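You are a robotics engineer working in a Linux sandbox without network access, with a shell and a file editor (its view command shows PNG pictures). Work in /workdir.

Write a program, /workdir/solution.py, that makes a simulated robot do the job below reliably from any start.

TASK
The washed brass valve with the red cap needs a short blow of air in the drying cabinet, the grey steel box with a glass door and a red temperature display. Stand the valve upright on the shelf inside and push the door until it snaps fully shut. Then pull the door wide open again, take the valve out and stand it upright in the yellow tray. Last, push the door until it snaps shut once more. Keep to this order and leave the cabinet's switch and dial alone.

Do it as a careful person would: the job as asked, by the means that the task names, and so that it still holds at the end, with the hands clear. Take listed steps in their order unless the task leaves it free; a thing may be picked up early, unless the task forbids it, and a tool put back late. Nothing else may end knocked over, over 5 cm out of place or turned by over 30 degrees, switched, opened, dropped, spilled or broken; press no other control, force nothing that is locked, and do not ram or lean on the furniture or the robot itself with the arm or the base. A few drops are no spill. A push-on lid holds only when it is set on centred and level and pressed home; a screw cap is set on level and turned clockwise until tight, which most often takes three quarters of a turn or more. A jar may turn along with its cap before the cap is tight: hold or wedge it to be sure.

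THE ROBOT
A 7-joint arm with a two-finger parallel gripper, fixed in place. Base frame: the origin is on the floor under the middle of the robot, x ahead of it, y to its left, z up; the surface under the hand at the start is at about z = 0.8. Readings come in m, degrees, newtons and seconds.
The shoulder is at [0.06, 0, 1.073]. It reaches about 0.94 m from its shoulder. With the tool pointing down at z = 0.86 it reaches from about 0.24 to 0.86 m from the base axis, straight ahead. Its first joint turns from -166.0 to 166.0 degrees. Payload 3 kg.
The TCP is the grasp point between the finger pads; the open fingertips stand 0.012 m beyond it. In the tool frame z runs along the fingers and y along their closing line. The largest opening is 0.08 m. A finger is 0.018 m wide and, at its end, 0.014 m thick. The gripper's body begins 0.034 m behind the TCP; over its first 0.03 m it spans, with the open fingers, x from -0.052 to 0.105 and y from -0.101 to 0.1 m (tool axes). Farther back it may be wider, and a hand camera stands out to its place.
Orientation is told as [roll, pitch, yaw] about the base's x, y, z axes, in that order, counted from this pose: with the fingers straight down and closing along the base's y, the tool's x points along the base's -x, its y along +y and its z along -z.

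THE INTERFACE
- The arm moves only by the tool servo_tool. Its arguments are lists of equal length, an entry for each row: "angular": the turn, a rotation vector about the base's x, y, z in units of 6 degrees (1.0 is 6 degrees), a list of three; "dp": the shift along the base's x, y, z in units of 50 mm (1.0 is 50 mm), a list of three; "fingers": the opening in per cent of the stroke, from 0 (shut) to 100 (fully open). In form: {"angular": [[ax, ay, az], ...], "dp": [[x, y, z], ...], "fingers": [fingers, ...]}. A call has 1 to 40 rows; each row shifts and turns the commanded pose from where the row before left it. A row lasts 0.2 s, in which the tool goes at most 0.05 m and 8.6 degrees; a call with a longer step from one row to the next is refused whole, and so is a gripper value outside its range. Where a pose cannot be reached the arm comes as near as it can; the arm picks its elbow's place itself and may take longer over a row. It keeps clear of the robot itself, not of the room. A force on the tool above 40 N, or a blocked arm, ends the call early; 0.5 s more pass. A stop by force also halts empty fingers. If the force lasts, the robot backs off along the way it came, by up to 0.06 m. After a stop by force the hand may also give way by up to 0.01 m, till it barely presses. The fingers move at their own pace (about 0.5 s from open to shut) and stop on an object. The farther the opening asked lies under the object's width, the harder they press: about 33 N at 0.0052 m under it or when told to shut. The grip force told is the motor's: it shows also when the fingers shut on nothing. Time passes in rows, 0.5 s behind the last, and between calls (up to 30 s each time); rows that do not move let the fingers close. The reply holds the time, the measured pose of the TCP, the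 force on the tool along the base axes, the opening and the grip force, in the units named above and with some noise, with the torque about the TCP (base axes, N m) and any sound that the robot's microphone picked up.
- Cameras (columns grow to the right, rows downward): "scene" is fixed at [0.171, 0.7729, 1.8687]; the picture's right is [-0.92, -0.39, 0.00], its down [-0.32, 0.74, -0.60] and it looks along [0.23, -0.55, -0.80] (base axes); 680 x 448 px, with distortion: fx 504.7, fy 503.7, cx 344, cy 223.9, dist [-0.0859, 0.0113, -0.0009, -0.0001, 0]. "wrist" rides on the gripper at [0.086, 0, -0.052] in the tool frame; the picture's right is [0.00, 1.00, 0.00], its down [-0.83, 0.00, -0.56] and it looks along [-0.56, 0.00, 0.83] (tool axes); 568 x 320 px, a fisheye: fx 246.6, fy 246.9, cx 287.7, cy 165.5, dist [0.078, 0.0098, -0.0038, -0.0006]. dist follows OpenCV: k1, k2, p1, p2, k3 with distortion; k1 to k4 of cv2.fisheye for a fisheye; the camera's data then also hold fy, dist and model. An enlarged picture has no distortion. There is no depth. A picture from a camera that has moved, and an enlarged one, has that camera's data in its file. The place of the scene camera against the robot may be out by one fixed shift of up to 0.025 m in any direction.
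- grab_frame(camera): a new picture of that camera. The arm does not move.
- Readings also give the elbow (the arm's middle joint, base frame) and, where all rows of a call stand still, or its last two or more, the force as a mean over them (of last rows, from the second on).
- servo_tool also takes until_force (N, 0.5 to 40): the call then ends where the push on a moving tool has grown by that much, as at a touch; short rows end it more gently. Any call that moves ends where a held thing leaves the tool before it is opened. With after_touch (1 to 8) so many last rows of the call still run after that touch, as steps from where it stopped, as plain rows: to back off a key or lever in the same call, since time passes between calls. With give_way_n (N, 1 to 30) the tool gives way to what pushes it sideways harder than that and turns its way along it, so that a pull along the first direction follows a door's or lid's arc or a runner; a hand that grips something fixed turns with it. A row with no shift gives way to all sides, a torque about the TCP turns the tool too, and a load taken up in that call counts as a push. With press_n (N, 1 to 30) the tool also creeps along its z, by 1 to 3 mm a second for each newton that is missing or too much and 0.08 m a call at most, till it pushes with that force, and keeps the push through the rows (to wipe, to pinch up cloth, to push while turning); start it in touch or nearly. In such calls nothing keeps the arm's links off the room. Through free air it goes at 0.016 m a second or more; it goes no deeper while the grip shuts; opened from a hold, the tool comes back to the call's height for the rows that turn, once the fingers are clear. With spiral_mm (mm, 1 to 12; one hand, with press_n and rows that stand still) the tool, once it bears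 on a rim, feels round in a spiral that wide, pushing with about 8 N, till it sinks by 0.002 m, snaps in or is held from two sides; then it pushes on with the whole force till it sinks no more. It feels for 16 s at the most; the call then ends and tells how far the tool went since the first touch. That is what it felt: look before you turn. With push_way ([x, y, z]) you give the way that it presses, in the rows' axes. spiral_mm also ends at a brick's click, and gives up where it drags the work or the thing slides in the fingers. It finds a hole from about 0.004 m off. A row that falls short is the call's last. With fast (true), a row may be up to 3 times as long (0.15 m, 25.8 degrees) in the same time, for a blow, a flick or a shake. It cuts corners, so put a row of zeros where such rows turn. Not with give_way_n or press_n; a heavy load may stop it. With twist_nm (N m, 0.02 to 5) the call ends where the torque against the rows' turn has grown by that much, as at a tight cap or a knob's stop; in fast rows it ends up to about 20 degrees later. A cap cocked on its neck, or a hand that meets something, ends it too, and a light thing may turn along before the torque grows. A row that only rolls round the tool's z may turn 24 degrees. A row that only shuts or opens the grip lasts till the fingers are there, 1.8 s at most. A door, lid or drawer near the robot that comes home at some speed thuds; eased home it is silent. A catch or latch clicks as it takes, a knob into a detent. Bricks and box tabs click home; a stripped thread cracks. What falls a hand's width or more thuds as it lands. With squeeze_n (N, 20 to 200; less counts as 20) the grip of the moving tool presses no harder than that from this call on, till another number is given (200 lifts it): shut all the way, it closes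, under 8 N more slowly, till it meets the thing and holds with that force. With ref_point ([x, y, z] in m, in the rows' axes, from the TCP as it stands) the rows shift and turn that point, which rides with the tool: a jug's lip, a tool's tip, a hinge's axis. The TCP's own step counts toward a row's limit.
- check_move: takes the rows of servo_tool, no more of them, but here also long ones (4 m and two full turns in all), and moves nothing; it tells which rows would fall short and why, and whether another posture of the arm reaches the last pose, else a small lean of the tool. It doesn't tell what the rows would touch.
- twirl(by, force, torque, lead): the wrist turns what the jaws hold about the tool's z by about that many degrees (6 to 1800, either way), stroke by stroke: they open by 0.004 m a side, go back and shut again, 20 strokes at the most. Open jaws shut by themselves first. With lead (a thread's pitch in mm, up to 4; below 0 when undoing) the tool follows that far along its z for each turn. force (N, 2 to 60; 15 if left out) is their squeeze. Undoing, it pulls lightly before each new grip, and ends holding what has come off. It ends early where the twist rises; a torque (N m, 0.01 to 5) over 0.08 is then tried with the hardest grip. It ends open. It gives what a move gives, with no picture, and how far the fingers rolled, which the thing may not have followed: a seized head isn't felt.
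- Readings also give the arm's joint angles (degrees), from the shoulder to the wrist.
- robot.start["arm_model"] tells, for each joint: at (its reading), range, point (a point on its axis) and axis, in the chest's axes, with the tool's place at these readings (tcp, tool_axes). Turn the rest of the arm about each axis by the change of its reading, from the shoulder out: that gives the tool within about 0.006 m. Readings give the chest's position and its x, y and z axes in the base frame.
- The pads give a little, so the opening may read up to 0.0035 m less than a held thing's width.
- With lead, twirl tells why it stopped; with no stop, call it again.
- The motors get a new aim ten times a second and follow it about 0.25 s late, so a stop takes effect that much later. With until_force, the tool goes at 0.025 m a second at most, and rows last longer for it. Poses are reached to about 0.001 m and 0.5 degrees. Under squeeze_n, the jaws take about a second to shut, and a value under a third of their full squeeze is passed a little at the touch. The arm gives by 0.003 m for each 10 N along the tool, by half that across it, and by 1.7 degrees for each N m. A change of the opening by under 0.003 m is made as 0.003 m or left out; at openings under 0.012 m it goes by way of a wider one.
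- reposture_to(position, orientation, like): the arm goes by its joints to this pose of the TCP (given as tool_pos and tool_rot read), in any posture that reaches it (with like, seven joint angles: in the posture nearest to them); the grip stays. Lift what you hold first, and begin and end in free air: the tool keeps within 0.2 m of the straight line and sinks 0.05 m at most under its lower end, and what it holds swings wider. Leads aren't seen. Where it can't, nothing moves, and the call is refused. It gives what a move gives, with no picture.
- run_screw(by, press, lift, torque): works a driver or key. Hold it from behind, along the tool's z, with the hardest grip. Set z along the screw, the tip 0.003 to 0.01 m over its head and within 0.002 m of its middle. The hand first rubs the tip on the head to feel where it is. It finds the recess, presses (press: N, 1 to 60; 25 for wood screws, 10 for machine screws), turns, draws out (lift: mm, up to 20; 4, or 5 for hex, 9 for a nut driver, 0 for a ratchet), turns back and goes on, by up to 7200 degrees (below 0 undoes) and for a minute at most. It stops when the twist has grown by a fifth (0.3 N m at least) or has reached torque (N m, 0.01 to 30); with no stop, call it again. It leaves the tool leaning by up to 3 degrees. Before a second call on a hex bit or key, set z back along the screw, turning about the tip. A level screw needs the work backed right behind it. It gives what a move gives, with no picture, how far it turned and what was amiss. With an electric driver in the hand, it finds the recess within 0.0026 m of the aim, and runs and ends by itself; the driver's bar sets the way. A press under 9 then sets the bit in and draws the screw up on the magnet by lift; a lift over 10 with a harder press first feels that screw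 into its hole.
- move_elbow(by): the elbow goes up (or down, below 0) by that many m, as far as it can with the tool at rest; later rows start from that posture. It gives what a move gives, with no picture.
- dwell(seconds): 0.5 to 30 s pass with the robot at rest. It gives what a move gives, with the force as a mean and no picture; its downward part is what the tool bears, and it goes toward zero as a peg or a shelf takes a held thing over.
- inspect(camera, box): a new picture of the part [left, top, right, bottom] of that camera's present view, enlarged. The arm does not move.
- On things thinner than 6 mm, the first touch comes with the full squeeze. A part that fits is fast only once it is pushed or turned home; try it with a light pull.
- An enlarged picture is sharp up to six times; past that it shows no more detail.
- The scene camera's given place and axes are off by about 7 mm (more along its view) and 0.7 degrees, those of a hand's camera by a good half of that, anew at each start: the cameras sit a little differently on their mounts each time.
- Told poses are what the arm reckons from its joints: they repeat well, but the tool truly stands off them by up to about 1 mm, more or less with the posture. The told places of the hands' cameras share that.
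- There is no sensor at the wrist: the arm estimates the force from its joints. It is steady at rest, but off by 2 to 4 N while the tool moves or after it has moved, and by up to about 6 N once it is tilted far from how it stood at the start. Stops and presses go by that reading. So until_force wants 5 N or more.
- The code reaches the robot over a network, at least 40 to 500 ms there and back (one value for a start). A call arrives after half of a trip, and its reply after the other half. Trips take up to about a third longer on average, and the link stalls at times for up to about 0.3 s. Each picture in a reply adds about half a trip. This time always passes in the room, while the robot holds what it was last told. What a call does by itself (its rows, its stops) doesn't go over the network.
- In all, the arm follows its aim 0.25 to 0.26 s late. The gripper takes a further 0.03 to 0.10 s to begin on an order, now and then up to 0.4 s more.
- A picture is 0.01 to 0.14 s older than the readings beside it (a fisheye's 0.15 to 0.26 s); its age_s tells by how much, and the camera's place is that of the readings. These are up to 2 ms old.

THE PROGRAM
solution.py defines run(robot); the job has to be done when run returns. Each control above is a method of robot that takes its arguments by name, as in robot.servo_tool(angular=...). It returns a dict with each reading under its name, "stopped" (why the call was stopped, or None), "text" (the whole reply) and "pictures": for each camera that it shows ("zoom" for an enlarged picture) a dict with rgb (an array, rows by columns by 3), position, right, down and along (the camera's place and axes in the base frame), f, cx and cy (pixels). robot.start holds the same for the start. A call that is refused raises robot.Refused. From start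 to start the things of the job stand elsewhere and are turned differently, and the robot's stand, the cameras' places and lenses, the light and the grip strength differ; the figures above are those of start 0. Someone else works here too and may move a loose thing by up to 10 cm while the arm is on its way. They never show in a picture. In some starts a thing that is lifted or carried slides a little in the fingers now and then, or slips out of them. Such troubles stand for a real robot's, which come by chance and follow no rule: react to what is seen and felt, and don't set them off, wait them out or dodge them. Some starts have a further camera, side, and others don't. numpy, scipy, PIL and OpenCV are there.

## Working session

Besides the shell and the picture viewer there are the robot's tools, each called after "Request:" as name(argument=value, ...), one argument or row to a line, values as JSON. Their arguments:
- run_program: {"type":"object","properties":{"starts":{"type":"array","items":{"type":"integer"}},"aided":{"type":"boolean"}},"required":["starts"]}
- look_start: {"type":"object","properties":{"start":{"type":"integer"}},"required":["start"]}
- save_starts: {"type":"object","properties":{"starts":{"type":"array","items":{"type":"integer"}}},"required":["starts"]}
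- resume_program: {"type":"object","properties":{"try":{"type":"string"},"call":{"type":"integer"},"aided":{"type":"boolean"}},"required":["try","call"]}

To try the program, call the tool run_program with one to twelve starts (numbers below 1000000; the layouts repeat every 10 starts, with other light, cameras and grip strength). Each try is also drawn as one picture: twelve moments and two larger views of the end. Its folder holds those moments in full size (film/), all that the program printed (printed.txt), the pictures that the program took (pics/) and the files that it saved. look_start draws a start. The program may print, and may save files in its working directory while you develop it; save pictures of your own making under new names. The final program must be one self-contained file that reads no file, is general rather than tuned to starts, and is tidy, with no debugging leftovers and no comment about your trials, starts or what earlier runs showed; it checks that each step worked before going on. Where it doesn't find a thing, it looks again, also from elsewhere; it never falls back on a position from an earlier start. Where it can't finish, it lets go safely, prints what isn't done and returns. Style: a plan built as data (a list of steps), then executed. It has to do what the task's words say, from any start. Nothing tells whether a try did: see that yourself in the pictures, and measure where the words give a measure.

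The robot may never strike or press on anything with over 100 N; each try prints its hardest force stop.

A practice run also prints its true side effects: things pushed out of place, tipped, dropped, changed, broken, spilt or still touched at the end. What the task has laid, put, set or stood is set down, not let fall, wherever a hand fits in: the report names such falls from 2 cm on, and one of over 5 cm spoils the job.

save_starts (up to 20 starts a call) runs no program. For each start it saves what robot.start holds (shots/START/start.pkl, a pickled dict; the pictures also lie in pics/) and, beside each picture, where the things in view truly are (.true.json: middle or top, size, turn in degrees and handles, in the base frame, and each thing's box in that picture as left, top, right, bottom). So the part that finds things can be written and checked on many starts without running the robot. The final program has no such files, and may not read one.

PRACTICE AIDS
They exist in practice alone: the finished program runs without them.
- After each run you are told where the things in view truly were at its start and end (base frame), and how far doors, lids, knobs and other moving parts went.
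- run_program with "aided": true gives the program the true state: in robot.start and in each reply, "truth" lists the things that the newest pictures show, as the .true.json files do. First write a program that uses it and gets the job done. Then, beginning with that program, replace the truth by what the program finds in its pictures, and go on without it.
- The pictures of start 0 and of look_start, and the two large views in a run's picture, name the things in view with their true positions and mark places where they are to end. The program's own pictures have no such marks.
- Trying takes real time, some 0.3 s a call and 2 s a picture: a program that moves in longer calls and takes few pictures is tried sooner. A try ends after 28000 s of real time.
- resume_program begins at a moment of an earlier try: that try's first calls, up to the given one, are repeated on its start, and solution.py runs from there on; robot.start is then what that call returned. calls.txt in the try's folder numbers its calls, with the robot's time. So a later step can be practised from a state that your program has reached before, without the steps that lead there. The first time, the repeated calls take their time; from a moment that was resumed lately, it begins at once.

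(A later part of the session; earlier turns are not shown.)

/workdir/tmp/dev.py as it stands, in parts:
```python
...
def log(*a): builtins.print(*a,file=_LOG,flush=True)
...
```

```bash
cd /workdir && grep -v "^  #[0-9]* t " runs/008_start104/log.txt | cut -c1-220
```

```text
> survey
> find_cabinet
> begin
   route ['view'] score 0.03 gap 0.074 jr 57 [ 35. -42. -20. 117. -16.  92.  17.]
  #4 picture find_cabinet/look_around V [0.578, -0.013, 0.845] tilt 0 cap None [100.0]
> begin
   route ['view'] score 0.51 gap 0.076 jr 36 [-116.  -40.   -1.  138.   70.  113.   75.]
  #11 picture look_from/look V [0.578, -0.013, 0.845] tilt 0 cap None [100.0]
  #12 picture find_cabinet/close_up V [0.578, -0.013, 0.845] tilt 0 cap None [100.0]
> begin
   route ['view'] score 0.10 gap 0.051 jr 50 [-82. -49.  16. 124.  18.  99. -52.]
  #15 picture look_from/look V [0.578, -0.013, 0.845] tilt 0 cap None [100.0]
  #16 picture find_cabinet/close_up V [0.578, -0.013, 0.845] tilt 0 cap None [100.0]
> begin
   route ['view'] score 0.09 gap 0.051 jr 51 [-77. -48.  51. 102.  34. 103.  33.]
  #19 picture look_from/look V [0.578, -0.013, 0.845] tilt 0 cap [0.578, -0.013, 0.903] [100.0]
  #20 picture find_cabinet/close_up V [0.578, -0.013, 0.845] tilt 0 cap [0.578, -0.013, 0.903] [100.0]
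> find_door
      dbg ('door', 98.0, 0.75, 0.42)
> find_tray
      dbg ('tray', 0.29317635715066115)
> begin
   route ['view'] score 0.22 gap 0.116 jr 31 [-132.  -65.   38.  143.   30.  101.  -38.]
  #23 picture find_tray/look V [0.578, -0.013, 0.845] tilt 0 cap None [100.0]
> begin
   route ['view'] score 0.02 gap 0.103 jr 61 [-103.    8.  -13.  109.   42.  109.   42.]
  #26 picture find_tray/look V [0.578, -0.013, 0.845] tilt 0 cap None [100.0]
      dbg ('tray', 0.3114542067050934)
      dbg ('cap', array([-0.167, -0.191,  0.102]), array([0.1054, 0.0616, 0.9925]), 3, 0.72, 0.78)
      dbg ('cap', array([ 0.124, -0.747,  0.054]), array([-0.0115,  0.7481,  0.6635]), 3, 0.08, 2.28)
   valve centre [ 0.5788 -0.012   0.8434] cap [ 0.5788 -0.012   0.9014] lean 0 local [-0.1673 -0.1911  0.058 ] way 45
   cabinet [0.8323 0.0037 0.7984] -45.24952160675251 98.0 mount [0.003  0.0009 0.0052 0.0004 0.0004 0.0031] tray [ 0.1919 -0.4047  0.7984] 38.75047839324749
> open_door
> stand_valve shelf
> valve_routes shelf
   routes 80 4.5s
> begin
   route ['view', 'ready', 'grip', 'lift', 'out', 'along', 'near', 'over', 'down', 'release', 'back'] score 0.82 gap 0.028 jr 39 [ -8.  16.  37. 133. -82.  89. -33.]
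   grip [-0.17   -0.1899  0.0718] h-24 p15 slant 15 held 0.071 down [ 0.09  -0.18   0.157] h-12 p15
> reach_valve
  #31 picture stand_valve/reach_valve V [0.578, -0.013, 0.845] tilt 0 cap [0.578, -0.013, 0.903] [100.0]
  #33 picture stand_valve/reach_valve V [0.578, -0.013, 0.845] tilt 0 cap [0.578, -0.013, 0.903] [100.0]
   valve centre [ 0.5784 -0.014   0.8434] cap [ 0.5784 -0.014   0.9014] lean 0 local [-0.1662 -0.1928  0.058 ] way 45
> carry
  #36 picture stand_valve/carry V [0.579, -0.013, 0.845] tilt 0 cap [0.579, -0.013, 0.903] [100.0]
      dbg ('held', array([ 0.0002, -0.0006, -0.0002]), array([-0.0082,  0.0004, -0.0289]), 0.36037194162925407)
  #38 picture stand_valve/carry V [0.579, -0.01, 0.867] tilt 0 cap [0.579, -0.01, 0.925] [100.0]
      dbg ('held', array([ 0.0003, -0.0003, -0.0006]), array([-0.01  ,  0.0004, -0.0349]), 0.37026465413825027)
      dbg ('strays', 0, 207)
  #40 picture stand_valve/carry V [0.618, -0.035, 0.866] tilt 1 cap [0.618, -0.035, 0.923] [100.0]
      dbg ('held', array([-0.0003, -0.0001, -0.0013]), array([-0.0104,  0.0005, -0.0362]), 0.3909693526853058)
      dbg ('strays', 0, 149)
  #42 picture stand_valve/carry V [0.618, -0.036, 0.866] tilt 0 cap [0.619, -0.036, 0.923] [100.0]
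      dbg ('held', array([-0.0006, -0.    , -0.0005]), array([-0.0088,  0.0005, -0.0309]), 0.38502732292938807)
      dbg ('strays', 0, 85)
  #44 picture stand_valve/carry V [0.727, -0.145, 0.953] tilt 0 cap [0.728, -0.145, 1.01] [100.0]
      dbg ('held', array([-0.0002, -0.    , -0.0008]), array([-0.0163,  0.0001, -0.0546]), 0.3930911008845486)
      dbg ('strays', 0, 0)
  #46 picture stand_valve/carry V [0.769, -0.188, 0.952] tilt 0 cap [0.77, -0.188, 1.01] [100.0]
      dbg ('held', array([-0.0005,  0.0003, -0.0014]), array([-0.0149, -0.0003, -0.0503]), 0.367245986124093)
      dbg ('strays', 0, 0)
> set_down
  #51 picture stand_valve/carry V [0.77, -0.188, 0.931] tilt 0 cap [0.77, -0.188, 0.989] [100.0]
   valve centre [ 0.77   -0.1893  0.9294] cap [ 0.77   -0.1893  0.9874] lean 0 local [ 0.0932 -0.1801  0.144 ] way 45
> shut_door
> reach_edge 0.0
> begin
   route ['over', 'ready', 'sweep', 'off'] score 0.75 gap 0.017 jr 36 [  9.  26.  22.  66. -10.  89. -35.]
> press_home
> find_door
> begin
   route ['view'] score 0.07 gap 0.080 jr 46 [-90. -53.  20. 125.  22. 102. -55.]
  #75 picture look_from/look V [0.77, -0.188, 0.931] tilt 0 cap None [-0.0]
      dbg ('door', -0.5, 0.36, 0.18)
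> open_door
> pull_handle
> begin
   route ['view', 'grip', 'pull', 'release', 'off'] score 0.74 gap 0.025 jr 28 [-90. -33.  95. 146. -84.  50. -29.]
> reach_edge 100.0
> begin
   route ['over', 'ready', 'sweep', 'off'] score 0.58 gap 0.021 jr 47 [-94. -20.  66. 108.  18.  81. -14.]
> find_door
> begin
   route ['view'] score 0.07 gap 0.080 jr 46 [-90. -53.  20. 125.  22. 102. -55.]
  #96 picture look_from/look V [0.77, -0.188, 0.931] tilt 0 cap None [100.2]
      dbg ('door', 97.5, 0.75, 0.45)
> stand_valve tray
> begin
   route ['view'] score 0.06 gap 0.066 jr 51 [-78. -48.  53. 101.  34. 103.  35.]
  #99 picture look_from/look V [0.77, -0.188, 0.931] tilt 0 cap None [100.2]
> begin
   route ['view'] score 0.07 gap 0.080 jr 46 [-90. -53.  20. 125.  22. 102. -55.]
  #102 picture look_from/look V [0.77, -0.188, 0.931] tilt 0 cap None [100.2]
> find_tray
      dbg ('tray', 0.2890861956111471)
> begin
   route ['view'] score 0.22 gap 0.116 jr 31 [-132.  -65.   38.  143.   30.  101.  -38.]
  #104 picture find_tray/look V [0.77, -0.188, 0.931] tilt 0 cap None [100.2]
> begin
   route ['view'] score 0.02 gap 0.103 jr 61 [-103.    8.  -13.  109.   42.  109.   42.]
  #107 picture find_tray/look V [0.77, -0.188, 0.931] tilt 0 cap None [100.2]
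      dbg ('tray', 0.30749276280403137)
> valve_routes tray
   routes 80 4.0s
> begin
   route ['view', 'ready', 'grip', 'lift', 'out', 'along', 'near', 'over', 'down', 'release', 'back'] score 1.24 gap 0.025 jr 24 [ 26.  19. -21. 125. -99.  57. -37.]
   grip [ 0.0904 -0.1795  0.1578] h-12 p15 slant 15 held 0.071 down [-0.1927 -0.6494  0.075 ] h-96 p15
> reach_valve
  #113 picture stand_valve/reach_valve V [0.77, -0.188, 0.931] tilt 0 cap [0.77, -0.188, 0.989] [100.2]
  #115 picture stand_valve/reach_valve V [0.77, -0.188, 0.931] tilt 0 cap [0.77, -0.188, 0.989] [100.2]
   valve centre [ 0.7702 -0.1896  0.9294] cap [ 0.7702 -0.1896  0.9874] lean 0 local [ 0.0936 -0.1803  0.144 ] way 45
> carry
  #118 picture stand_valve/carry V [0.769, -0.188, 0.931] tilt 0 cap [0.769, -0.189, 0.989] [100.2]
      dbg ('held', array([ 0.0002,  0.0011, -0.0006]), array([-0.0123, -0.0001, -0.0422]), 0.3446672530812714)
  #120 picture stand_valve/carry V [0.769, -0.188, 0.953] tilt 0 cap [0.769, -0.189, 1.01] [100.2]
      dbg ('held', array([-0.0005,  0.0018, -0.0006]), array([-0.0166, -0.0001, -0.0554]), 0.3586216736832273)
      dbg ('strays', 0, 0)
  #122 picture stand_valve/carry V [0.593, -0.01, 0.866] tilt 0 cap [0.593, -0.01, 0.924] [100.2]
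      dbg ('held', array([-0.001 ,  0.0012, -0.0008]), array([-0.0126,  0.0002, -0.0432]), 0.37883718367376124)
      dbg ('strays', 0, 106)
  #124 picture stand_valve/carry V [0.435, -0.167, 0.866] tilt 1 cap [0.435, -0.166, 0.924] [100.2]
      dbg ('held', array([-0.0014,  0.0004, -0.0003]), array([-0.0258, -0.0007, -0.0821]), 0.4004137631887443)
      dbg ('strays', 5, 1281)
  #126 picture stand_valve/carry V [0.234, -0.318, 0.891] tilt 1 cap [0.234, -0.318, 0.948] [100.2]
      dbg ('held', array([-0.0024,  0.0004,  0.    ]), array([-0.034 ,  0.0005, -0.1039]), 0.5103135260220519)
      dbg ('strays', 0, 1730)
  #128 picture stand_valve/carry V [0.234, -0.319, 0.87] tilt 1 cap [0.235, -0.318, 0.928] [100.2]
      dbg ('held', array([-0.0022,  0.0001,  0.0002]), array([-0.0357,  0.0002, -0.1082]), 0.4682927197615318)
      dbg ('strays', 0, 2101)
> set_down
  #133 picture stand_valve/carry V [0.234, -0.319, 0.849] tilt 0 cap [0.234, -0.319, 0.906] [100.2]
   valve centre [ 0.2303 -0.3206  0.8474] cap [ 0.2303 -0.3206  0.9054] lean 0 local [-0.1936 -0.6559  0.062 ] way 45
> shut_door
> reach_edge 0.0
> begin
   route ['over', 'ready', 'sweep', 'off'] score 0.74 gap 0.017 jr 37 [ 10.  25.  21.  67.  -9.  89. -36.]
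> press_home
> find_door
> begin
   route ['view'] score 0.07 gap 0.080 jr 46 [-90. -53.  20. 125.  22. 102. -55.]
  #156 picture look_from/look V [0.234, -0.319, 0.849] tilt 0 cap [0.234, -0.319, 0.906] [-0.0]
      dbg ('door', -0.5, 0.37, 0.18)
PRINT All steps are done.
```

Request:
run_program(
  starts=[101,103,105,109,110],
  aided=true,
)

```text
start 101: the program ran to its end; ended at 232 s after 125 calls; force stops 0; side effects: none; picture: runs/009_start101/film.png
truly, at the start (base frame, m): relief valve middle [0.507, -0.067, 0.845], turned -131.0 degrees; drying shelf top [0.778, -0.269, 0.886], turned -135.0 degrees; dryer door middle [0.684, 0.115, 0.98], turned to 100.0 degrees (shut 0.0, open 110.0); stripped parts tray top [0.289, -0.39, 0.804], turned -135.0 degrees; setting cap middle [0.507, -0.067, 0.903], turned to 0.0 degrees (shut 0.0, open 180.0); used valve ball middle [0.381, -0.227, 0.826], turned 45.0 degrees; dryer heat dial middle [0.496, -0.335, 1.01], turned to 0.0 degrees (shut 0.0, open 120.0)
truly, at the end (base frame, m): relief valve middle [0.736, -0.224, 0.931], turned -108.0 degrees; dryer door middle [0.645, -0.135, 0.98], turned to 11.9 degrees (shut 0.0, open 110.0); stripped parts tray top [0.289, -0.39, 0.804], turned -135.0 degrees
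truly, parts that move: dryer door turns from 0 (shut) to 110 (open) degrees: 100 at the start, -0 to 100 on the way, 11.9 at the end; setting cap turns from 0 (shut) to 180 (open) degrees: 0 at the start, 0 to 0 on the way, 0 at the end; dryer heat dial turns from 0 (shut) to 120 (open) degrees: 0 at the start, 0 to 0 on the way, 0 at the end; fan switch turns from 0 (shut) to 90 (open) degrees: 90 at the start, 90 to 90 on the way, 90 at the end; coil button slides from 0 (shut) to 4 (open) mm: -0 at the start, -0 to -0 on the way, -0 at the end; bath start button slides from 0 (shut) to 4 (open) mm: -0 at the start, -0 to -0 on the way, -0 at the end
pull the door wide open: the hand did not get through (it fell short)
pull the door wide open: the door was not made out
pull the door wide open: the door was not made out
pull the door wide open: the door was not made out
pull the door wide open: the door was not made out
pull the door wide open: the door was not made out
Not done: pull the door wide open; stand the valve in the tray; push the door shut again

start 103: the program ran to its end; ended at 293 s after 164 calls; force stops 0; side effects: red relief tipped; picture: runs/009_start103/film.png
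truly, at the start (base frame, m): relief valve middle [0.523, -0.112, 0.845], turned -80.0 degrees; drying shelf top [0.849, -0.339, 0.886], turned -135.0 degrees; dryer door middle [0.755, 0.044, 0.98], turned to 100.0 degrees (shut 0.0, open 110.0); stripped parts tray top [0.284, -0.461, 0.804], turned 48.0 degrees; dryer heat dial middle [0.567, -0.406, 1.01], turned to 0.0 degrees (shut 0.0, open 120.0); shaft key middle [0.401, -0.377, 0.812], turned 48.0 degrees; valve disc middle [0.262, -0.441, 0.812], turned -132.0 degrees; stripped parts tray middle [0.284, -0.461, 0.812], turned 48.0 degrees; shaft key middle [0.43, -0.404, 0.812], turned 48.0 degrees; setting cap middle [0.523, -0.112, 0.903], turned to 0.0 degrees (shut 0.0, open 180.0); valve disc middle [0.321, -0.495, 0.812], turned -132.0 degrees; fan switch middle [0.567, -0.406, 0.9], turned to 90.0 degrees (shut 0.0, open 90.0); used rack piston middle [0.177, -0.505, 0.837], turned -132.0 degrees; used valve ball middle [0.247, -0.576, 0.826], turned -132.0 degrees; used rack piston middle [0.126, -0.561, 0.837], turned -132.0 degrees
truly, at the end (base frame, m): relief valve middle [0.582, -0.279, 0.817], turned 95.0 degrees; drying shelf top [0.849, -0.339, 0.886], turned -135.0 degrees; dryer door middle [0.755, 0.044, 0.98], turned to 100.0 degrees (shut 0.0, open 110.0); stripped parts tray top [0.284, -0.461, 0.804], turned 48.0 degrees; fan switch middle [0.567, -0.406, 0.9], turned to 90.0 degrees (shut 0.0, open 90.0); setting cap middle [0.587, -0.337, 0.816], turned to 0.0 degrees (shut 0.0, open 180.0); dryer heat dial middle [0.567, -0.406, 1.01], turned to 0.0 degrees (shut 0.0, open 120.0); shaft key middle [0.43, -0.404, 0.812], turned 48.0 degrees; shaft key middle [0.401,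 -0.377, 0.812], turned 48.0 degrees; valve disc middle [0.321, -0.495, 0.812], turned -132.0 degrees; stripped parts tray middle [0.284, -0.461, 0.812], turned 48.0 degrees; valve disc middle [0.262, -0.441, 0.812], turned -132.0 degrees
truly, parts that move: dryer door turns from 0 (shut) to 110 (open) degrees: 100 at the start, 100 to 100 on the way, 100 at the end; dryer heat dial turns from 0 (shut) to 120 (open) degrees: 0 at the start, 0 to 0 on the way, 0 at the end; setting cap turns from 0 (shut) to 180 (open) degrees: 0 at the start, 0 to 1.1 on the way, 0 at the end; fan switch turns from 0 (shut) to 90 (open) degrees: 90 at the start, 90 to 90 on the way, 90 at the end; coil button slides from 0 (shut) to 4 (open) mm: -0 at the start, -0 to -0 on the way, -0 at the end; bath start button slides from 0 (shut) to 4 (open) mm: -0 at the start, -0 to -0 on the way, -0 at the end
stand the valve on the shelf: the valve is not in the fingers
stand the valve on the shelf: the valve is not in the fingers
stand the valve on the shelf: the valve is not in the fingers
stand the valve on the shelf: the valve is not in the fingers
stand the valve on the shelf: the tray no longer stands where it was
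stand the valve on the shelf: the tray no longer stands where it was
Not done: stand the valve on the shelf; push the door shut; pull the door wide open; stand the valve in the tray; push the door shut again

start 105: the program ran to its end; ended at 454 s after 256 calls; force stops 0; side effects: none; picture: runs/009_start105/film.png
truly, at the start (base frame, m): relief valve middle [0.467, 0.111, 0.845], turned 132.0 degrees; drying shelf top [0.74, 0.26, 0.886], turned -90.0 degrees; dryer door middle [0.402, 0.465, 0.98], turned to 100.0 degrees (shut 0.0, open 110.0); stripped parts tray top [0.495, -0.398, 0.804], turned -55.0 degrees; setting cap middle [0.467, 0.111, 0.903], turned to 0.0 degrees (shut 0.0, open 180.0); dryer heat dial middle [0.588, 0.014, 1.01], turned to 0.0 degrees (shut 0.0, open 120.0); fan switch middle [0.588, 0.014, 0.9], turned to 90.0 degrees (shut 0.0, open 90.0)
truly, at the end (base frame, m): relief valve middle [0.582, -0.46, 0.849], turned 108.0 degrees; drying shelf top [0.74, 0.26, 0.886], turned -90.0 degrees; dryer door middle [0.589, 0.258, 0.98], turned to -0.0 degrees (shut 0.0, open 110.0); stripped parts tray top [0.495, -0.398, 0.804], turned -55.0 degrees; dryer heat dial middle [0.588, 0.014, 1.01], turned to 0.0 degrees (shut 0.0, open 120.0)
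truly, parts that move: dryer door turns from 0 (shut) to 110 (open) degrees: 100 at the start, -0 to 100.4 on the way, -0 at the end; setting cap turns from 0 (shut) to 180 (open) degrees: 0 at the start, 0 to 0.7 on the way, 0.1 at the end; dryer heat dial turns from 0 (shut) to 120 (open) degrees: 0 at the start, 0 to 0 on the way, 0 at the end; fan switch turns from 0 (shut) to 90 (open) degrees: 90 at the start, 90 to 90 on the way, 90 at the end; coil button slides from 0 (shut) to 4 (open) mm: -0 at the start, -0 to -0 on the way, -0 at the end; plate switch turns from 0 (shut) to 90 (open) degrees: 0 at the start, 0 to 0 on the way, 0 at the end; bath start button slides from 0 (shut) to 4 (open) mm: -0 at the start, -0 to -0 on the way, -0 at the end; slurry button slides from 0 (shut) to 4 (open) mm: -0 at the start, -0 to -0 on the way, -0 at the end
stand the valve on the shelf: the valve is not in the fingers
stand the valve on the shelf: the valve is not in the fingers
stand the valve on the shelf: the valve is not in the fingers
All steps are done.

start 109: the program ran to its end; ended at 404 s after 223 calls; force stops 0; side effects: red relief tipped; picture: runs/009_start109/film.png
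truly, at the start (base frame, m): relief valve middle [0.371, 0.306, 0.845], turned -135.0 degrees; drying shelf top [0.74, 0.26, 0.886], turned -90.0 degrees; dryer door middle [0.402, 0.465, 0.98], turned to 100.0 degrees (shut 0.0, open 110.0); stripped parts tray top [0.494, -0.302, 0.804], turned -111.0 degrees; dryer heat dial middle [0.588, 0.014, 1.01], turned to 0.0 degrees (shut 0.0, open 120.0); fan switch middle [0.588, 0.014, 0.9], turned to 90.0 degrees (shut 0.0, open 90.0); setting cap middle [0.371, 0.306, 0.903], turned to 0.0 degrees (shut 0.0, open 180.0); used valve ball middle [0.512, -0.116, 0.826], turned 69.0 degrees; used valve ball middle [0.487, -0.181, 0.826], turned 69.0 degrees; used rack piston middle [0.605, -0.152, 0.837], turned 69.0 degrees
truly, at the end (base frame, m): relief valve middle [0.537, 0.042, 0.817], turned 175.0 degrees; drying shelf top [0.74, 0.26, 0.886], turned -90.0 degrees; dryer door middle [0.402, 0.465, 0.98], turned to 99.9 degrees (shut 0.0, open 110.0); stripped parts tray top [0.494, -0.302, 0.804], turned -111.0 degrees; dryer heat dial middle [0.588, 0.014, 1.01], turned to 0.0 degrees (shut 0.0, open 120.0); fan switch middle [0.588, 0.014, 0.9], turned to 90.0 degrees (shut 0.0, open 90.0); setting cap middle [0.532, -0.015, 0.816], turned to 0.3 degrees (shut 0.0, open 180.0); used valve ball middle [0.512, -0.116, 0.826], turned 69.0 degrees
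truly, parts that move: dryer door turns from 0 (shut) to 110 (open) degrees: 100 at the start, -0 to 100 on the way, 99.9 at the end; dryer heat dial turns from 0 (shut) to 120 (open) degrees: 0 at the start, 0 to 0 on the way, 0 at the end; fan switch turns from 0 (shut) to 90 (open) degrees: 90 at the start, 90 to 90 on the way, 90 at the end; setting cap turns from 0 (shut) to 180 (open) degrees: 0 at the start, 0 to 0.4 on the way, 0.3 at the end; coil button slides from 0 (shut) to 4 (open) mm: -0 at the start, -0 to -0 on the way, -0 at the end; plate switch turns from 0 (shut) to 90 (open) degrees: 0 at the start, 0 to 0 on the way, 0 at the end; bath start button slides from 0 (shut) to 4 (open) mm: -0 at the start, -0 to -0 on the way, -0 at the end
stand the valve in the tray: the valve is not in the fingers
stand the valve in the tray: the tray no longer stands where it was
stand the valve in the tray: the tray no longer stands where it was
stand the valve in the tray: the valve is not in the fingers
stand the valve in the tray: the hand can't get at the valve
stand the valve in the tray: the hand can't get at the valve
Not done: stand the valve in the tray; push the door shut again

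start 110: the program ran to its end; ended at 206 s after 111 calls; force stops 5, the hardest at 43 N; side effects: red relief tipped; picture: runs/009_start110/film.png
truly, at the start (base frame, m): relief valve middle [0.45, 0.294, 0.845], turned 5.0 degrees; drying shelf top [0.693, 0.566, 0.886], turned -45.0 degrees; dryer door middle [0.309, 0.472, 0.98], turned to 100.0 degrees (shut 0.0, open 110.0); stripped parts tray top [0.909, -0.004, 0.804], turned -22.0 degrees; bath start button middle [0.319, 0.743, 0.86], slid to -0.0 (shut 0.0, open 0.004); setting cap middle [0.45, 0.294, 0.903], turned to 0.0 degrees (shut 0.0, open 180.0); shop rag middle [0.17, 0.67, 0.801], its own corners [[0.315, 0.685, 0.801], [0.167, 0.809, 0.806], [0.038, 0.662, 0.801], [0.186, 0.536, 0.801]], 100% lying open
truly, at the end (base frame, m): relief valve middle [0.451, 0.303, 0.817], turned -71.0 degrees; drying shelf top [0.693, 0.566, 0.886], turned -45.0 degrees; dryer door middle [0.309, 0.472, 0.98], turned to 100.0 degrees (shut 0.0, open 110.0); stripped parts tray top [0.909, -0.004, 0.804], turned -22.0 degrees; setting cap middle [0.505, 0.321, 0.816], turned to -0.0 degrees (shut 0.0, open 180.0); dryer heat dial middle [0.759, 0.284, 1.01], turned to 0.0 degrees (shut 0.0, open 120.0); fan switch middle [0.759, 0.284, 0.9], turned to 90.0 degrees (shut 0.0, open 90.0); used rack piston middle [0.761, 0.111, 0.837], turned 158.0 degrees; used valve ball middle [0.723, 0.018, 0.826], turned 158.0 degrees; used rack piston middle [0.83, 0.082, 0.837], turned 158.0 degrees; bath start button middle [0.319, 0.743, 0.86], slid to -0.0 (shut 0.0, open 0.004)
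truly, parts that move: dryer door turns from 0 (shut) to 110 (open) degrees: 100 at the start, 100 to 100 on the way, 100 at the end; bath start button slides from 0 (shut) to 4 (open) mm: -0 at the start, -0 to -0 on the way, -0 at the end; setting cap turns from 0 (shut) to 180 (open) degrees: 0 at the start, 0 to 0 on the way, -0 at the end; dryer heat dial turns from 0 (shut) to 120 (open) degrees: 0 at the start, 0 to 0 on the way, 0 at the end; fan switch turns from 0 (shut) to 90 (open) degrees: 90 at the start, 90 to 90 on the way, 90 at the end; coil button slides from 0 (shut) to 4 (open) mm: -0 at the start, -0 to -0 on the way, -0 at the end
stand the valve on the shelf: the valve is not in the fingers
stand the valve on the shelf: the hand did not get through (stopped in row 4: the force on the tool passed its limit at 43 N (the readings are from after the stop); the commanded pose is now the measured one)
stand the valve on the shelf: the hand did not get through (stopped in row 4: the force on the tool passed its limit at 43 N (the readings are from after the stop); the commanded pose is now the measured one)
stand the valve on the shelf: the hand did not get through (stopped in row 4: the force on the tool passed its limit at 43 N (the readings are from after the stop); the commanded pose is now the measured one)
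stand the valve on the shelf: the hand did not get through (stopped in row 4: the force on the tool passed its limit at 42 N (the readings are from after the stop); the commanded pose is now the measured one)
stand the valve on the shelf: the hand did not get through (stopped in row 4: the force on the tool passed its limit at 43 N (the readings are from after the stop); the commanded pose is now the measured one)
Not done: stand the valve on the shelf; push the door shut; pull the door wide open; stand the valve in the tray; push the door shut again
```

```bash
cd /workdir && cat > tmp/show.sh <<'EOF'
# usage: show.sh run from to  (compact log)
awk -v a=$2 -v b=$3 '{ if (match($0,/^  #[0-9]+/)) n=substr($0,4,RLENGTH-3)+0; if (n>=a && n<=b) print }' /workdir/runs/$1/log.txt | grep -v "route \['view'\]\|^> begin\|picture look_from\|picture find_tray\|dbg ('tray'" | sed -e "s/\['view', 'ready', 'grip', 'lift'.*'back'\]/carry/" -e 's/array//g' -e "s/ F \[/ F[/" -e 's/, /,/g' | cut -c1-${4:-230}
EOF
sh tmp/show.sh 009_start103 26 170 | grep -v "^  #[0-9]* t .*\] $" | awk '!/^  #[0-9]* t/ || /stopped|heard/ || / w 0.0[23]/' | head -150
```

```text
      dbg ('cap',([-0.236,-0.251, 0.101]),([0.1325,0.105 ,0.9856]),3,0.55,0.86)
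      dbg ('cap',([ 0.124,-0.747, 0.056]),([-0.0616, 0.8104, 0.5826]),3,0.09,2.33)
   valve centre [ 0.522  -0.1112  0.844 ] cap [ 0.522  -0.1112  0.902 ] lean 0 local [-0.2362 -0.2506  0.058 ] way 45
   cabinet [ 0.8663 -0.1022  0.799 ] -45.21021936528503 98.0 mount [ 0.0007  0.002   0.0026 -0.0042  0.0031 -0.003 ] tray [ 0.2864 -0.4591  0.799 ] 48.78978063471497
> open_door
> stand_valve shelf
> valve_routes shelf
   routes 80 5.0s
   route carry score 0.84 gap 0.028 jr 43 [  3.  15.  14. 130. -67.  92. -32.]
   grip [-0.2382 -0.2485  0.0718] h-48 p15 slant 15 held 0.071 down [ 0.09  -0.18   0.157] h-12 p15
> reach_valve
  #32 picture stand_valve/reach_valve V [0.523,-0.112,0.845] tilt 0 cap [0.523,-0.112,0.903] [100.0]
  #34 picture stand_valve/reach_valve V [0.523,-0.112,0.845] tilt 0 cap [0.523,-0.112,0.903] [100.0]
   valve centre [ 0.5218 -0.1122  0.844 ] cap [ 0.5218 -0.1122  0.902 ] lean 0 local [-0.2356 -0.2515  0.058 ] way 45
> carry
  #37 picture stand_valve/carry V [0.522,-0.112,0.845] tilt 0 cap [0.522,-0.112,0.903] [100.0]
      dbg ('held',([ 0.0008, 0.001 ,-0.0005]),([-0.0054,-0.0024,-0.0193]),0.562843640494819)
  #39 picture stand_valve/carry V [0.523,-0.11,0.867] tilt 0 cap [0.523,-0.11,0.924] [100.0]
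      dbg ('held',([ 0.0007, 0.0006,-0.0004]),([-0.0059,-0.0021,-0.0212]),0.5753541207362741)
      dbg ('strays',0,687)
  #41 picture stand_valve/carry V [0.609,-0.185,0.865] tilt 1 cap [0.609,-0.186,0.922] [100.0]
      dbg ('held',([-0.0006,-0.0002, 0.0007]),([-0.0048,-0.0029,-0.0173]),0.6221847360855984)
      dbg ('strays',0,811)
  #42 t 67.4 [0.6431,-0.1475,0.8933] [1.0,74.8,118.3] F[0.9,-0.7,-2.0] w 0.0 24.6 [-5,26,4,126,-109,65,-28] V [0.687,-0.218,0.823] tilt 82 cap [0.722,-0.263,0.83] ['stopped in row 7: the held thing left the tool; the commanded pos
PRINT stand the valve on the shelf: the valve is not in the fingers
> let_go
> stand_valve shelf
> find_valve
  #48 picture look_closely/look V [0.687,-0.218,0.823] tilt 82 cap [0.722,-0.263,0.83] [100.0]
  #51 picture look_closely/look V [0.687,-0.218,0.823] tilt 82 cap [0.722,-0.263,0.83] [100.0]
      dbg ('cap',([ 0.014,-0.216, 0.03 ]),([ 0.624 ,-0.7811, 0.0202]),2,0.78,1.71)
  #54 picture look_closely/look V [0.687,-0.218,0.823] tilt 82 cap [0.722,-0.263,0.83] [100.0]
  #57 picture look_closely/look V [0.687,-0.218,0.823] tilt 82 cap [0.722,-0.263,0.83] [100.0]
      dbg ('cap',([ 0.013,-0.217, 0.03 ]),([ 0.6056,-0.7938, 0.0567]),2,0.81,1.08)
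   valve centre [ 0.6883 -0.2204  0.826 ] cap [ 0.7234 -0.2664  0.8293] lean 87 local [-0.0287 -0.2113  0.0278] way -7
> valve_routes shelf
   routes 80 3.1s
   route carry score 0.74 gap 0.024 jr 47 [ 17.  26. -36. 112.  11.  34.  29.]
   grip [-0.0423 -0.2095  0.03  ] h173 p105 slant 192 held 0.045 down [-0.125 -0.18   0.02 ] h135 p102
> reach_valve
   valve centre [ 0.6883 -0.2204  0.826 ] cap [ 0.7234 -0.2664  0.8293] lean 87 local [-0.0287 -0.2113  0.0278] way -7
> carry
PRINT stand the valve on the shelf: the valve is not in the fingers
> let_go
> stand_valve shelf
> find_valve
  #68 picture look_closely/look V [0.733,-0.15,0.817] tilt 90 cap [0.756,-0.203,0.816] [100.0]
  #71 picture look_closely/look V [0.733,-0.15,0.817] tilt 90 cap [0.756,-0.203,0.816] [100.0]
      dbg ('cap',([-0.008,-0.15 , 0.017]),([ 0.3938,-0.9179,-0.0494]),2,0.88,0.93)
   valve centre [ 0.7327 -0.1522  0.816 ] cap [ 0.7556 -0.2055  0.816 ] lean 90 local [-0.0466 -0.1348  0.017 ] way -22
> valve_routes shelf
   routes 80 3.3s
   route carry score 1.14 gap 0.013 jr 49 [-12.  32.  -0.  92.   0.  55.  54.]
   grip [-0.0587 -0.13    0.02  ] h158 p90 slant 180 held 0.045 down [-0.125 -0.24   0.02 ] h135 p90
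> reach_valve
   valve centre [ 0.7327 -0.1522  0.816 ] cap [ 0.7556 -0.2055  0.816 ] lean 90 local [-0.0466 -0.1348  0.017 ] way -22
> carry
  #77 picture stand_valve/carry V [0.732,-0.15,0.817] tilt 90 cap [0.755,-0.203,0.816] [100.0]
  #79 picture stand_valve/carry V [0.732,-0.151,0.829] tilt 90 cap [0.755,-0.203,0.829] [100.0]
      dbg ('strays',0,623)
  #81 picture stand_valve/carry V [0.679,-0.111,0.839] tilt 91 cap [0.701,-0.164,0.838] [100.0]
      dbg ('strays',0,526)
PRINT stand the valve on the shelf: the valve is not in the fingers
> let_go
  #83 t 142.4 [0.6084,-0.1829,0.8435] [-0.1,0.1,-90.0] F[-0.9,-0.5,-0.6] w 0.0 24.6 [-11,25,-8,121,6,34,68] V [0.61,-0.182,0.817] tilt 91 cap [0.609,-0.239,0.816] ['stopped in row 1: the held thing left the tool; the commanded pos
> stand_valve shelf
> find_valve
  #88 picture look_closely/look V [0.61,-0.182,0.817] tilt 91 cap [0.609,-0.24,0.816] [100.0]
  #91 picture look_closely/look V [0.61,-0.182,0.817] tilt 91 cap [0.609,-0.24,0.816] [100.0]
      dbg ('cap',([-0.085,-0.28 , 0.019]),([-0.0002,-0.9998,-0.0199]),2,0.9,1.62)
   valve centre [ 0.6076 -0.1836  0.816 ] cap [ 0.6076 -0.2416  0.816 ] lean 90 local [-0.1153 -0.2501  0.017 ] way -45
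> valve_routes shelf
   routes 80 3.5s
   route carry score 0.97 gap 0.019 jr 47 [ -30.   20.    5.  112.   15.   56. -124.]
   grip [-0.1055 -0.2598  0.0199] h-45 p105 slant 15 held 0.071 down [-0.125 -0.28   0.071] h-48 p15
> reach_valve
   valve centre [ 0.6076 -0.1836  0.816 ] cap [ 0.6076 -0.2416  0.816 ] lean 90 local [-0.1153 -0.2501  0.017 ] way -45
> carry
  #100 picture stand_valve/carry V [0.607,-0.181,0.817] tilt 90 cap [0.607,-0.239,0.817] [100.0]
      dbg ('held',([-0.0026, 0.0024, 0.0018]),([-0.0151, 0.0005,-0.051 ]),0.5593278663252137)
  #102 picture stand_valve/carry V [0.608,-0.181,0.829] tilt 90 cap [0.607,-0.239,0.829] [100.0]
      dbg ('held',([-0.0032, 0.0017, 0.0021]),([-0.0142,-0.0008,-0.0481]),0.5412733158828705)
      dbg ('strays',0,0)
  #104 picture stand_valve/carry V [0.593,-0.168,0.839] tilt 90 cap [0.592,-0.226,0.839] [100.0]
      dbg ('held',([-0.003 , 0.0022, 0.0019]),([-0.0141,-0.0003,-0.0479]),0.5447734242750507)
      dbg ('strays',0,0)
  #105 t 185.9 [0.5786,-0.2103,0.8918] [-0.5,74.8,86.5] F[1.5,0.2,-5.7] w 0.0 25.1 [25,32,-30,123,-73,64,-33] V [0.584,-0.277,0.821] tilt 84 cap [0.588,-0.334,0.827] ['stopped in row 16: the held thing left the tool; the commanded
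PRINT stand the valve on the shelf: the valve is not in the fingers
> let_go
> stand_valve shelf
> find_valve
  #110 picture look_closely/look V [0.584,-0.278,0.817] tilt 91 cap [0.589,-0.336,0.816] [100.0]
  #113 picture look_closely/look V [0.584,-0.278,0.817] tilt 91 cap [0.589,-0.336,0.816] [100.0]
      dbg ('cap',([-0.031,-0.362, 0.018]),([ 0.0878,-0.9947,-0.0539]),2,0.87,1.59)
  #116 picture look_closely/look V [0.584,-0.278,0.817] tilt 91 cap [0.589,-0.336,0.816] [100.0]
  #119 picture look_closely/look V [0.584,-0.278,0.817] tilt 91 cap [0.589,-0.336,0.816] [100.0]
      dbg ('cap',([-0.031,-0.362, 0.017]),([ 0.088 ,-0.9952,-0.0436]),2,0.9,1.24)
   valve centre [ 0.5825 -0.2806  0.816 ] cap [ 0.5876 -0.3383  0.816 ] lean 90 local [-0.0634 -0.3354  0.017 ] way -40
> valve_routes shelf
   routes 80 3.2s
   route carry score 0.72 gap 0.024 jr 49 [ -3.  19. -26. 117.  11.  47.  49.]
   grip [-0.0734 -0.3271  0.02  ] h140 p90 slant 180 held 0.045 down [-0.125 -0.18   0.02 ] h135 p90
> reach_valve
   valve centre [ 0.5825 -0.2806  0.816 ] cap [ 0.5876 -0.3383  0.816 ] lean 90 local [-0.0634 -0.3354  0.017 ] way -40
> carry
  #125 picture stand_valve/carry V [0.583,-0.278,0.817] tilt 91 cap [0.587,-0.336,0.816] [100.0]
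  #127 picture stand_valve/carry V [0.583,-0.278,0.829] tilt 91 cap [0.587,-0.336,0.828] [100.0]
      dbg ('strays',343,975)
> set_down
  #130 t 231.0 [0.5826,-0.2808,0.8192] [-0.1,0.2,-85.2] F[-0.2,-0.9,-1.6] w 0.029 32.6 [-8,32,-20,117,19,34,44] V [0.583,-0.279,0.817] tilt 91 cap [0.587,-0.336,0.816] ['stopped in row 12: the force on the tool changed by as much 
PRINT stand the valve on the shelf: the tray no longer stands where it was
> let_go
> stand_valve shelf
> find_tray
> find_valve
  #148 picture look_closely/look V [0.583,-0.279,0.817] tilt 91 cap [0.587,-0.336,0.816] [100.0]
  #151 picture look_closely/look V [0.583,-0.279,0.817] tilt 91 cap [0.587,-0.336,0.816] [100.0]
      dbg ('cap',([-0.032,-0.363, 0.018]),([ 0.0915,-0.9954,-0.0297]),2,0.88,1.27)
   valve centre [ 0.5812 -0.2803  0.816 ] cap [ 0.5865 -0.3381  0.816 ] lean 90 local [-0.0644 -0.3361  0.017 ] way -40
> valve_routes shelf
   routes 80 3.3s
   route carry score 0.71 gap 0.024 jr 46 [ 43.  39. -71. 123.  36.  41.  37.]
   grip [-0.0751 -0.3273  0.0199] h140 p105 slant 195 held 0.045 down [-0.125 -0.18   0.02 ] h135 p105
> reach_valve
   valve centre [ 0.5812 -0.2803  0.816 ] cap [ 0.5865 -0.3381  0.816 ] lean 90 local [-0.0644 -0.3361  0.017 ] way -40
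> carry
  #156 picture stand_valve/carry V [0.582,-0.279,0.817] tilt 91 cap [0.587,-0.336,0.816] [100.0]
      dbg ('held',([-0.0411,-0.0005, 0.004 ]),([-0.0071, 0.0001,-0.0281]),5.34240669952236)
  #158 picture stand_valve/carry V [0.582,-0.279,0.829] tilt 91 cap [0.587,-0.336,0.829] [100.0]
      dbg ('held',([-0.0372,-0.0001, 0.0018]),([-0.0098, 0.0001,-0.0398]),5.44067972482095)
      dbg ('strays',737,1300)
> set_down
  #161 t 285.0 [0.5821,-0.2791,0.8187] [0.0,-15.0,-85.0] F[0.9,0.9,-2.2] w 0.0336 31.7 [28,47,-52,120,46,29,33] V [0.582,-0.279,0.817] tilt 91 cap [0.587,-0.337,0.816] ['stopped in row 13: the force on the tool changed by as much 
PRINT stand the valve on the shelf: the tray no longer stands where it was
> let_go
PRINT Not done: stand the valve on the shelf; push the door shut; pull the door wide open; stand the valve in the tray; push the door shut again
```

```bash
cd /workdir && sh tmp/show.sh 009_start103 58 65; sh tmp/show.sh 009_start103 80 84; echo; sh tmp/show.sh 009_start110 26 75 | grep -v "dbg ('strays\|^   valve" | head -60
```

```text
  #58 t 99.7 [0.6163,-0.1652,1.0928] [-2.7,17.1,-85.8] F[-0.5,-1.4,0.6] w 0.08 0.1 [30,18,-58,100,28,84,51] V [0.687,-0.218,0.823] tilt 82 cap [0.722,-0.263,0.83] 
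  #59 t 101.5 [0.6872,-0.1525,1.0099] [11.7,-5.2,-67.9] F[-1.0,-2.1,-0.3] w 0.08 0.0 [24,19,-41,112,22,43,39] V [0.687,-0.218,0.823] tilt 82 cap [0.722,-0.263,0.83] 
  #60 t 102.7 [0.6818,-0.2119,0.9476] [0.0,-15.0,-52.7] F[1.4,-2.1,-0.4] w 0.08 0.0 [17,26,-36,112,11,34,30] V [0.687,-0.218,0.823] tilt 82 cap [0.722,-0.263,0.83] 
   route carry score 0.74 gap 0.024 jr 47 [ 17.  26. -36. 112.  11.  34.  29.]
   grip [-0.0423 -0.2095  0.03  ] h173 p105 slant 192 held 0.045 down [-0.125 -0.18   0.02 ] h135 p102
> reach_valve
  #61 t 104.8 [0.6814,-0.2116,0.8683] [0.0,-15.0,-52.6] F[0.7,-1.2,-0.2] w 0.08 0.1 [12,34,-30,113,16,26,27] V [0.731,-0.148,0.817] tilt 91 cap [0.751,-0.202,0.816] 
  #62 t 106.3 [0.6876,-0.2203,0.8303] [0.6,-15.1,-52.6] F[-3.0,-1.3,5.5] w 0.0798 0.0 [8,39,-27,110,19,23,25] V [0.733,-0.15,0.817] tilt 91 cap [0.756,-0.203,0.816] 
   valve centre [ 0.6883 -0.2204  0.826 ] cap [ 0.7234 -0.2664  0.8293] lean 87 local [-0.0287 -0.2113  0.0278] way -7
> carry
  #63 t 108.1 [0.6877,-0.2195,0.8288] [-0.1,-15.0,-52.6] F[1.0,-1.8,-0.2] w 0.0 25.2 [9,40,-27,110,18,23,25] V [0.733,-0.15,0.817] tilt 90 cap [0.756,-0.203,0.816] 
PRINT stand the valve on the shelf: the valve is not in the fingers
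> let_go
  #64 t 110.8 [0.68,-0.2092,0.8772] [-0.1,-15.0,-52.6] F[0.2,-2.5,0.5] w 0.0 24.3 [13,33,-31,113,15,27,28] V [0.733,-0.15,0.817] tilt 90 cap [0.756,-0.203,0.816] 
  #65 t 114.7 [0.68,-0.2093,0.957] [-0.1,-15.0,-52.6] F[-0.9,0.2,-0.8] w 0.0 25.4 [17,25,-36,112,9,35,30] V [0.733,-0.15,0.817] tilt 90 cap [0.756,-0.203,0.816] 
> stand_valve shelf
> find_valve
  #80 t 139.4 [0.6794,-0.1123,0.8402] [-0.2,0.3,-66.7] F[-0.1,-3.5,-2.7] w 0.0288 32.1 [-9,32,-1,109,1,39,56] V [0.679,-0.111,0.839] tilt 91 cap [0.701,-0.164,0.838] 
  #81 picture stand_valve/carry V [0.679,-0.111,0.839] tilt 91 cap [0.701,-0.164,0.838] [100.0]
      dbg ('strays',0,526)
  #82 t 141.4 [0.6087,-0.1829,0.8449] [0.2,0.0,-90.0] F[1.8,-0.9,1.0] w 0.0 24.5 [-11,25,-8,121,6,34,68] V [0.61,-0.182,0.817] tilt 91 cap [0.609,-0.239,0.816] 
PRINT stand the valve on the shelf: the valve is not in the fingers
> let_go
  #83 t 142.4 [0.6084,-0.1829,0.8435] [-0.1,0.1,-90.0] F[-0.9,-0.5,-0.6] w 0.0 24.6 [-11,25,-8,121,6,34,68] V [0.61,-0.182,0.817] tilt 91 cap [0.609,-0.239,0.816] ['stopped in row 1: the held thing left the tool; the commanded pos
  #84 t 148.5 [0.6083,-0.183,0.9746] [-0.1,0.0,-90.0] F[0.1,-0.9,0.5] w 0.0 24.7 [-9,12,-10,119,2,50,70] V [0.61,-0.182,0.817] tilt 91 cap [0.609,-0.24,0.816] 
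> stand_valve shelf
> find_valve

  #26 t 41.6 [0.6986,0.1033,1.0328] [-4.8,63.4,-94.6] F[-0.2,0.7,2.3] w 0.0799 0.1 [-18,26,15,100,59,76,60] V [0.45,0.294,0.845] tilt 0 cap [0.45,0.294,0.903] 
  #27 t 43.6 [0.4658,0.2343,0.9663] [0.6,74.9,-74.7] F[0.1,-0.6,3.7] w 0.0799 0.1 [-9,10,16,138,74,79,33] V [0.45,0.294,0.845] tilt 0 cap [0.45,0.294,0.903] 
   route carry score 1.54 gap 0.027 jr 11 [ -7.  10.  14. 138.  74.  80.  33.]
   grip [-0.2112 -0.2044  0.0718] h60 p15 slant 15 held 0.071 down [ 0.09  -0.18   0.157] h12 p15
> reach_valve
  #28 picture stand_valve/reach_valve V [0.45,0.294,0.845] tilt 0 cap [0.45,0.294,0.903] [100.0]
  #29 t 45.9 [0.4643,0.2354,0.8865] [0.5,75.0,-74.8] F[0.1,-0.7,2.6] w 0.0799 0.1 [-8,22,15,136,74,74,24] V [0.45,0.294,0.845] tilt 0 cap [0.45,0.294,0.903] 
  #30 picture stand_valve/reach_valve V [0.45,0.294,0.845] tilt 0 cap [0.45,0.294,0.903] [100.0]
  #31 t 47.8 [0.4487,0.2921,0.8708] [0.4,74.9,-74.9] F[-0.4,-0.6,2.5] w 0.0799 0.1 [-2,24,18,136,81,70,23] V [0.45,0.294,0.845] tilt 0 cap [0.45,0.294,0.903] 
> carry
  #32 t 50.1 [0.4494,0.2916,0.8711] [0.0,74.9,-74.8] F[0.8,0.8,3.4] w 0.0295 29.6 [-2,24,18,135,80,70,23] V [0.449,0.294,0.845] tilt 0 cap [0.449,0.294,0.903] 
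  #33 picture stand_valve/carry V [0.449,0.294,0.845] tilt 0 cap [0.449,0.294,0.903] [100.0]
      dbg ('held',([-0.0001,-0.0005, 0.0002]),([-0.0101, 0.0002,-0.035 ]),0.401836692393221)
  #34 t 51.6 [0.4512,0.2895,0.8927] [0.3,74.9,-74.5] F[0.3,-1.0,-3.0] w 0.0295 30.2 [-2,21,18,136,80,71,25] V [0.451,0.292,0.866] tilt 0 cap [0.451,0.292,0.924] 
  #35 picture stand_valve/carry V [0.451,0.292,0.867] tilt 0 cap [0.45,0.292,0.924] [100.0]
      dbg ('held',([-0.0009,-0.001 , 0.0001]),([-0.0083,-0.0001,-0.0292]),0.4050714837108099)
  #36 t 53.7 [0.5094,0.3542,0.8923] [-0.1,74.8,-75.2] F[0.3,-1.1,-0.2] w 0.0295 29.6 [2,30,20,123,81,66,31] V [0.509,0.356,0.866] tilt 0 cap [0.509,0.357,0.924] 
  #37 picture stand_valve/carry V [0.509,0.356,0.866] tilt 0 cap [0.509,0.356,0.924] [100.0]
      dbg ('held',([-0.0008,-0.0011,-0.    ]),([-0.0091, 0.0006,-0.0319]),0.38870668841878253)
  #38 t 56.4 [0.4957,0.3674,0.8925] [-0.5,74.9,-123.2] F[-0.9,-1.6,-5.5] w 0.0295 29.9 [7,19,27,139,152,50,3] V [0.497,0.369,0.867] tilt 0 cap [0.497,0.369,0.924] 
  #39 picture stand_valve/carry V [0.497,0.369,0.867] tilt 0 cap [0.497,0.369,0.924] [100.0]
      dbg ('held',([-0.0007,-0.0002, 0.    ]),([-0.0096,-0.0003,-0.0336]),0.4393168177169099)
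  #40 t 58.0 [0.4947,0.3681,0.9754] [-0.8,74.8,-123.9] F[-0.8,-2.4,1.1] w 0.0 23.0 [6,6,30,141,151,42,14] V [0.559,0.361,0.824] tilt 83 cap [0.616,0.368,0.831] ['stopped in row 4: the held thing left the tool; the commanded pose i
PRINT stand the valve on the shelf: the valve is not in the fingers
> let_go
  #41 t 60.6 [0.4683,0.3281,0.9887] [-0.5,74.9,-123.7] F[-0.9,-1.6,0.6] w 0.0 23.2 [5,-4,29,150,147,45,20] V [0.569,0.36,0.817] tilt 91 cap [0.627,0.363,0.816] 
  #42 t 64.5 [0.4679,0.327,1.0683] [-0.5,74.9,-123.7] F[-2.6,-1.2,1.6] w 0.0 22.9 [8,-16,28,148,140,38,36] V [0.569,0.36,0.817] tilt 91 cap [0.627,0.363,0.816] 
> stand_valve shelf
> find_valve
  #43 t 66.8 [0.4267,0.3907,1.0773] [57.8,32.2,-14.9] F[-0.2,-0.2,1.9] w 0.0 23.7 [6,-11,29,140,90,54,5] V [0.569,0.36,0.817] tilt 91 cap [0.627,0.363,0.816] 
  #44 t 68.8 [0.3855,0.3475,1.0365] [36.4,4.9,40.5] F[0.0,0.9,2.0] w 0.0 23.0 [6,-6,28,132,42,69,-26] V [0.569,0.36,0.817] tilt 91 cap [0.627,0.363,0.816] 
  #45 t 70.7 [0.4982,0.2735,1.0714] [0.0,3.4,92.0] F[0.3,1.0,1.9] w 0.0 22.7 [4,-5,28,123,-1,63,-60] V [0.569,0.36,0.817] tilt 91 cap [0.627,0.363,0.816] 
  #46 t 72.3 [0.4987,0.2733,1.0716] [-0.1,3.4,91.9] F[0.2,1.2,2.0] w 0.0799 0.0 [4,-5,28,123,-1,63,-59] V [0.569,0.36,0.817] tilt 91 cap [0.627,0.363,0.816] 
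  #47 picture look_closely/look V [0.569,0.36,0.817] tilt 91 cap [0.627,0.363,0.816] [100.0]
  #48 t 75.2 [0.4088,0.2856,1.0419] [-8.0,19.6,35.1] F[-0.1,0.8,1.0] w 0.0799 0.1 [7,-3,34,124,-4,79,6] V [0.569,0.36,0.817] tilt 91 cap [0.627,0.363,0.816] 
  #49 t 77.0 [0.4003,0.372,1.0713] [0.0,3.7,-2.7] F[-0.2,-0.6,1.7] w 0.0799 0.1 [16,-7,30,125,7,64,45] V [0.569,0.36,0.817] tilt 91 cap [0.627,0.363,0.816] 
  #50 picture look_closely/look V [0.569,0.36,0.817] tilt 91 cap [0.627,0.363,0.816] [100.0]
      dbg ('cap',([-0.034,-0.277, 0.018]),([ 0.9972, 0.0719,-0.0181]),2,0.91,1.6)
  #51 t 80.0 [0.5939,0.1926,1.0289] [0.2,63.8,-87.8] F[-1.5,-0.7,3.0] w 0.0799 0.0 [-20,11,25,123,68,68,52] V [0.569,0.36,0.817] tilt 91 cap [0.627,0.363,0.816] 
  #52 picture look_closely/look V [0.569,0.36,0.817] tilt 91 cap [0.627,0.363,0.816] [100.0]
  #53 t 82.2 [0.5231,0.2906,1.0305] [8.8,35.4,-38.5] F[0.1,0.5,2.1] w 0.0799 0.0 [-17,10,40,117,31,68,49] V [0.569,0.36,0.817] tilt 91 cap [0.627,0.363,0.816] 
  #54 t 83.9 [0.4923,0.3641,1.0699] [-0.1,4.3,-2.2] F[-0.6,0.2,1.2] w 0.0799 0.0 [-16,9,58,112,-5,67,46] V [0.569,0.36,0.817] tilt 91 cap [0.627,0.363,0.816] 
  #55 picture look_closely/look V [0.569,0.36,0.817] tilt 91 cap [0.627,0.363,0.816] [100.0]
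      dbg ('cap',([-0.036,-0.275, 0.019]),([ 0.9967, 0.0797,-0.0122]),2,0.95,1.38)
> valve_routes shelf
   routes 80 3.0s
  #56 t 89.6 [0.5912,0.2323,1.005] [-4.3,0.8,-0.2] F[-0.4,0.6,1.1] w 0.0799 0.0 [-9,13,36,114,-13,58,33] V [0.569,0.36,0.817] tilt 91 cap [0.627,0.363,0.816] 
  #57 t 91.9 [0.5707,0.3588,0.9391] [0.1,0.0,4.6] F[-0.8,-0.1,0.5] w 0.0799 0.2 [17,23,20,110,-10,49,37] V [0.569,0.36,0.817] tilt 91 cap [0.627,0.363,0.816] 
   route carry score 0.71 gap 0.024 jr 51 [ 16.  23.  20. 109. -10.  49.  37.]
   grip [-0.0778 -0.2399  0.02  ] h140 p90 slant 180 held 0.045 down [-0.125 -0.18   0.02 ] h135 p90
> reach_valve
  #58 t 93.9 [0.5703,0.3583,0.8583] [0.0,0.0,4.6] F[-0.2,0.5,2.0] w 0.0799 0.1 [19,31,17,111,-13,40,39] V [0.569,0.36,0.817] tilt 91 cap [0.627,0.363,0.816] 
  #59 t 95.4 [0.5702,0.3588,0.818] [0.0,0.0,4.6] F[-0.2,0.1,1.2] w 0.0799 0.1 [20,35,15,110,-15,37,40] V [0.569,0.36,0.817] tilt 91 cap [0.627,0.363,0.816] 
> carry
  #60 t 97.0 [0.5701,0.3588,0.8182] [0.0,0.0,4.6] F[-0.2,0.4,1.2] w 0.0288 29.6 [20,35,15,110,-15,37,40] V [0.569,0.359,0.817] tilt 91 cap [0.627,0.363,0.816] 
  #61 picture stand_valve/carry V [0.569,0.359,0.817] tilt 91 cap [0.627,0.363,0.816] [100.0]
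  #62 t 98.3 [0.5704,0.3588,0.8299] [0.0,-0.1,4.6] F[0.5,-0.8,-3.1] w 0.0288 30.2 [20,34,16,110,-14,38,40] V [0.57,0.359,0.829] tilt 91 cap [0.627,0.363,0.828] 
  #63 picture stand_valve/carry V [0.57,0.359,0.829] tilt 91 cap [0.627,0.363,0.828] [100.0]
  #64 t 100.0 [0.5373,0.3257,0.8403] [0.0,0.0,4.6] F[0.6,0.3,-3.5] w 0.0288 29.9 [17,26,17,121,-13,34,39] V [0.537,0.325,0.839] tilt 91 cap [0.594,0.33,0.838] 
  #65 picture stand_valve/carry V [0.537,0.325,0.839] tilt 91 cap [0.594,0.33,0.838] [100.0]
```

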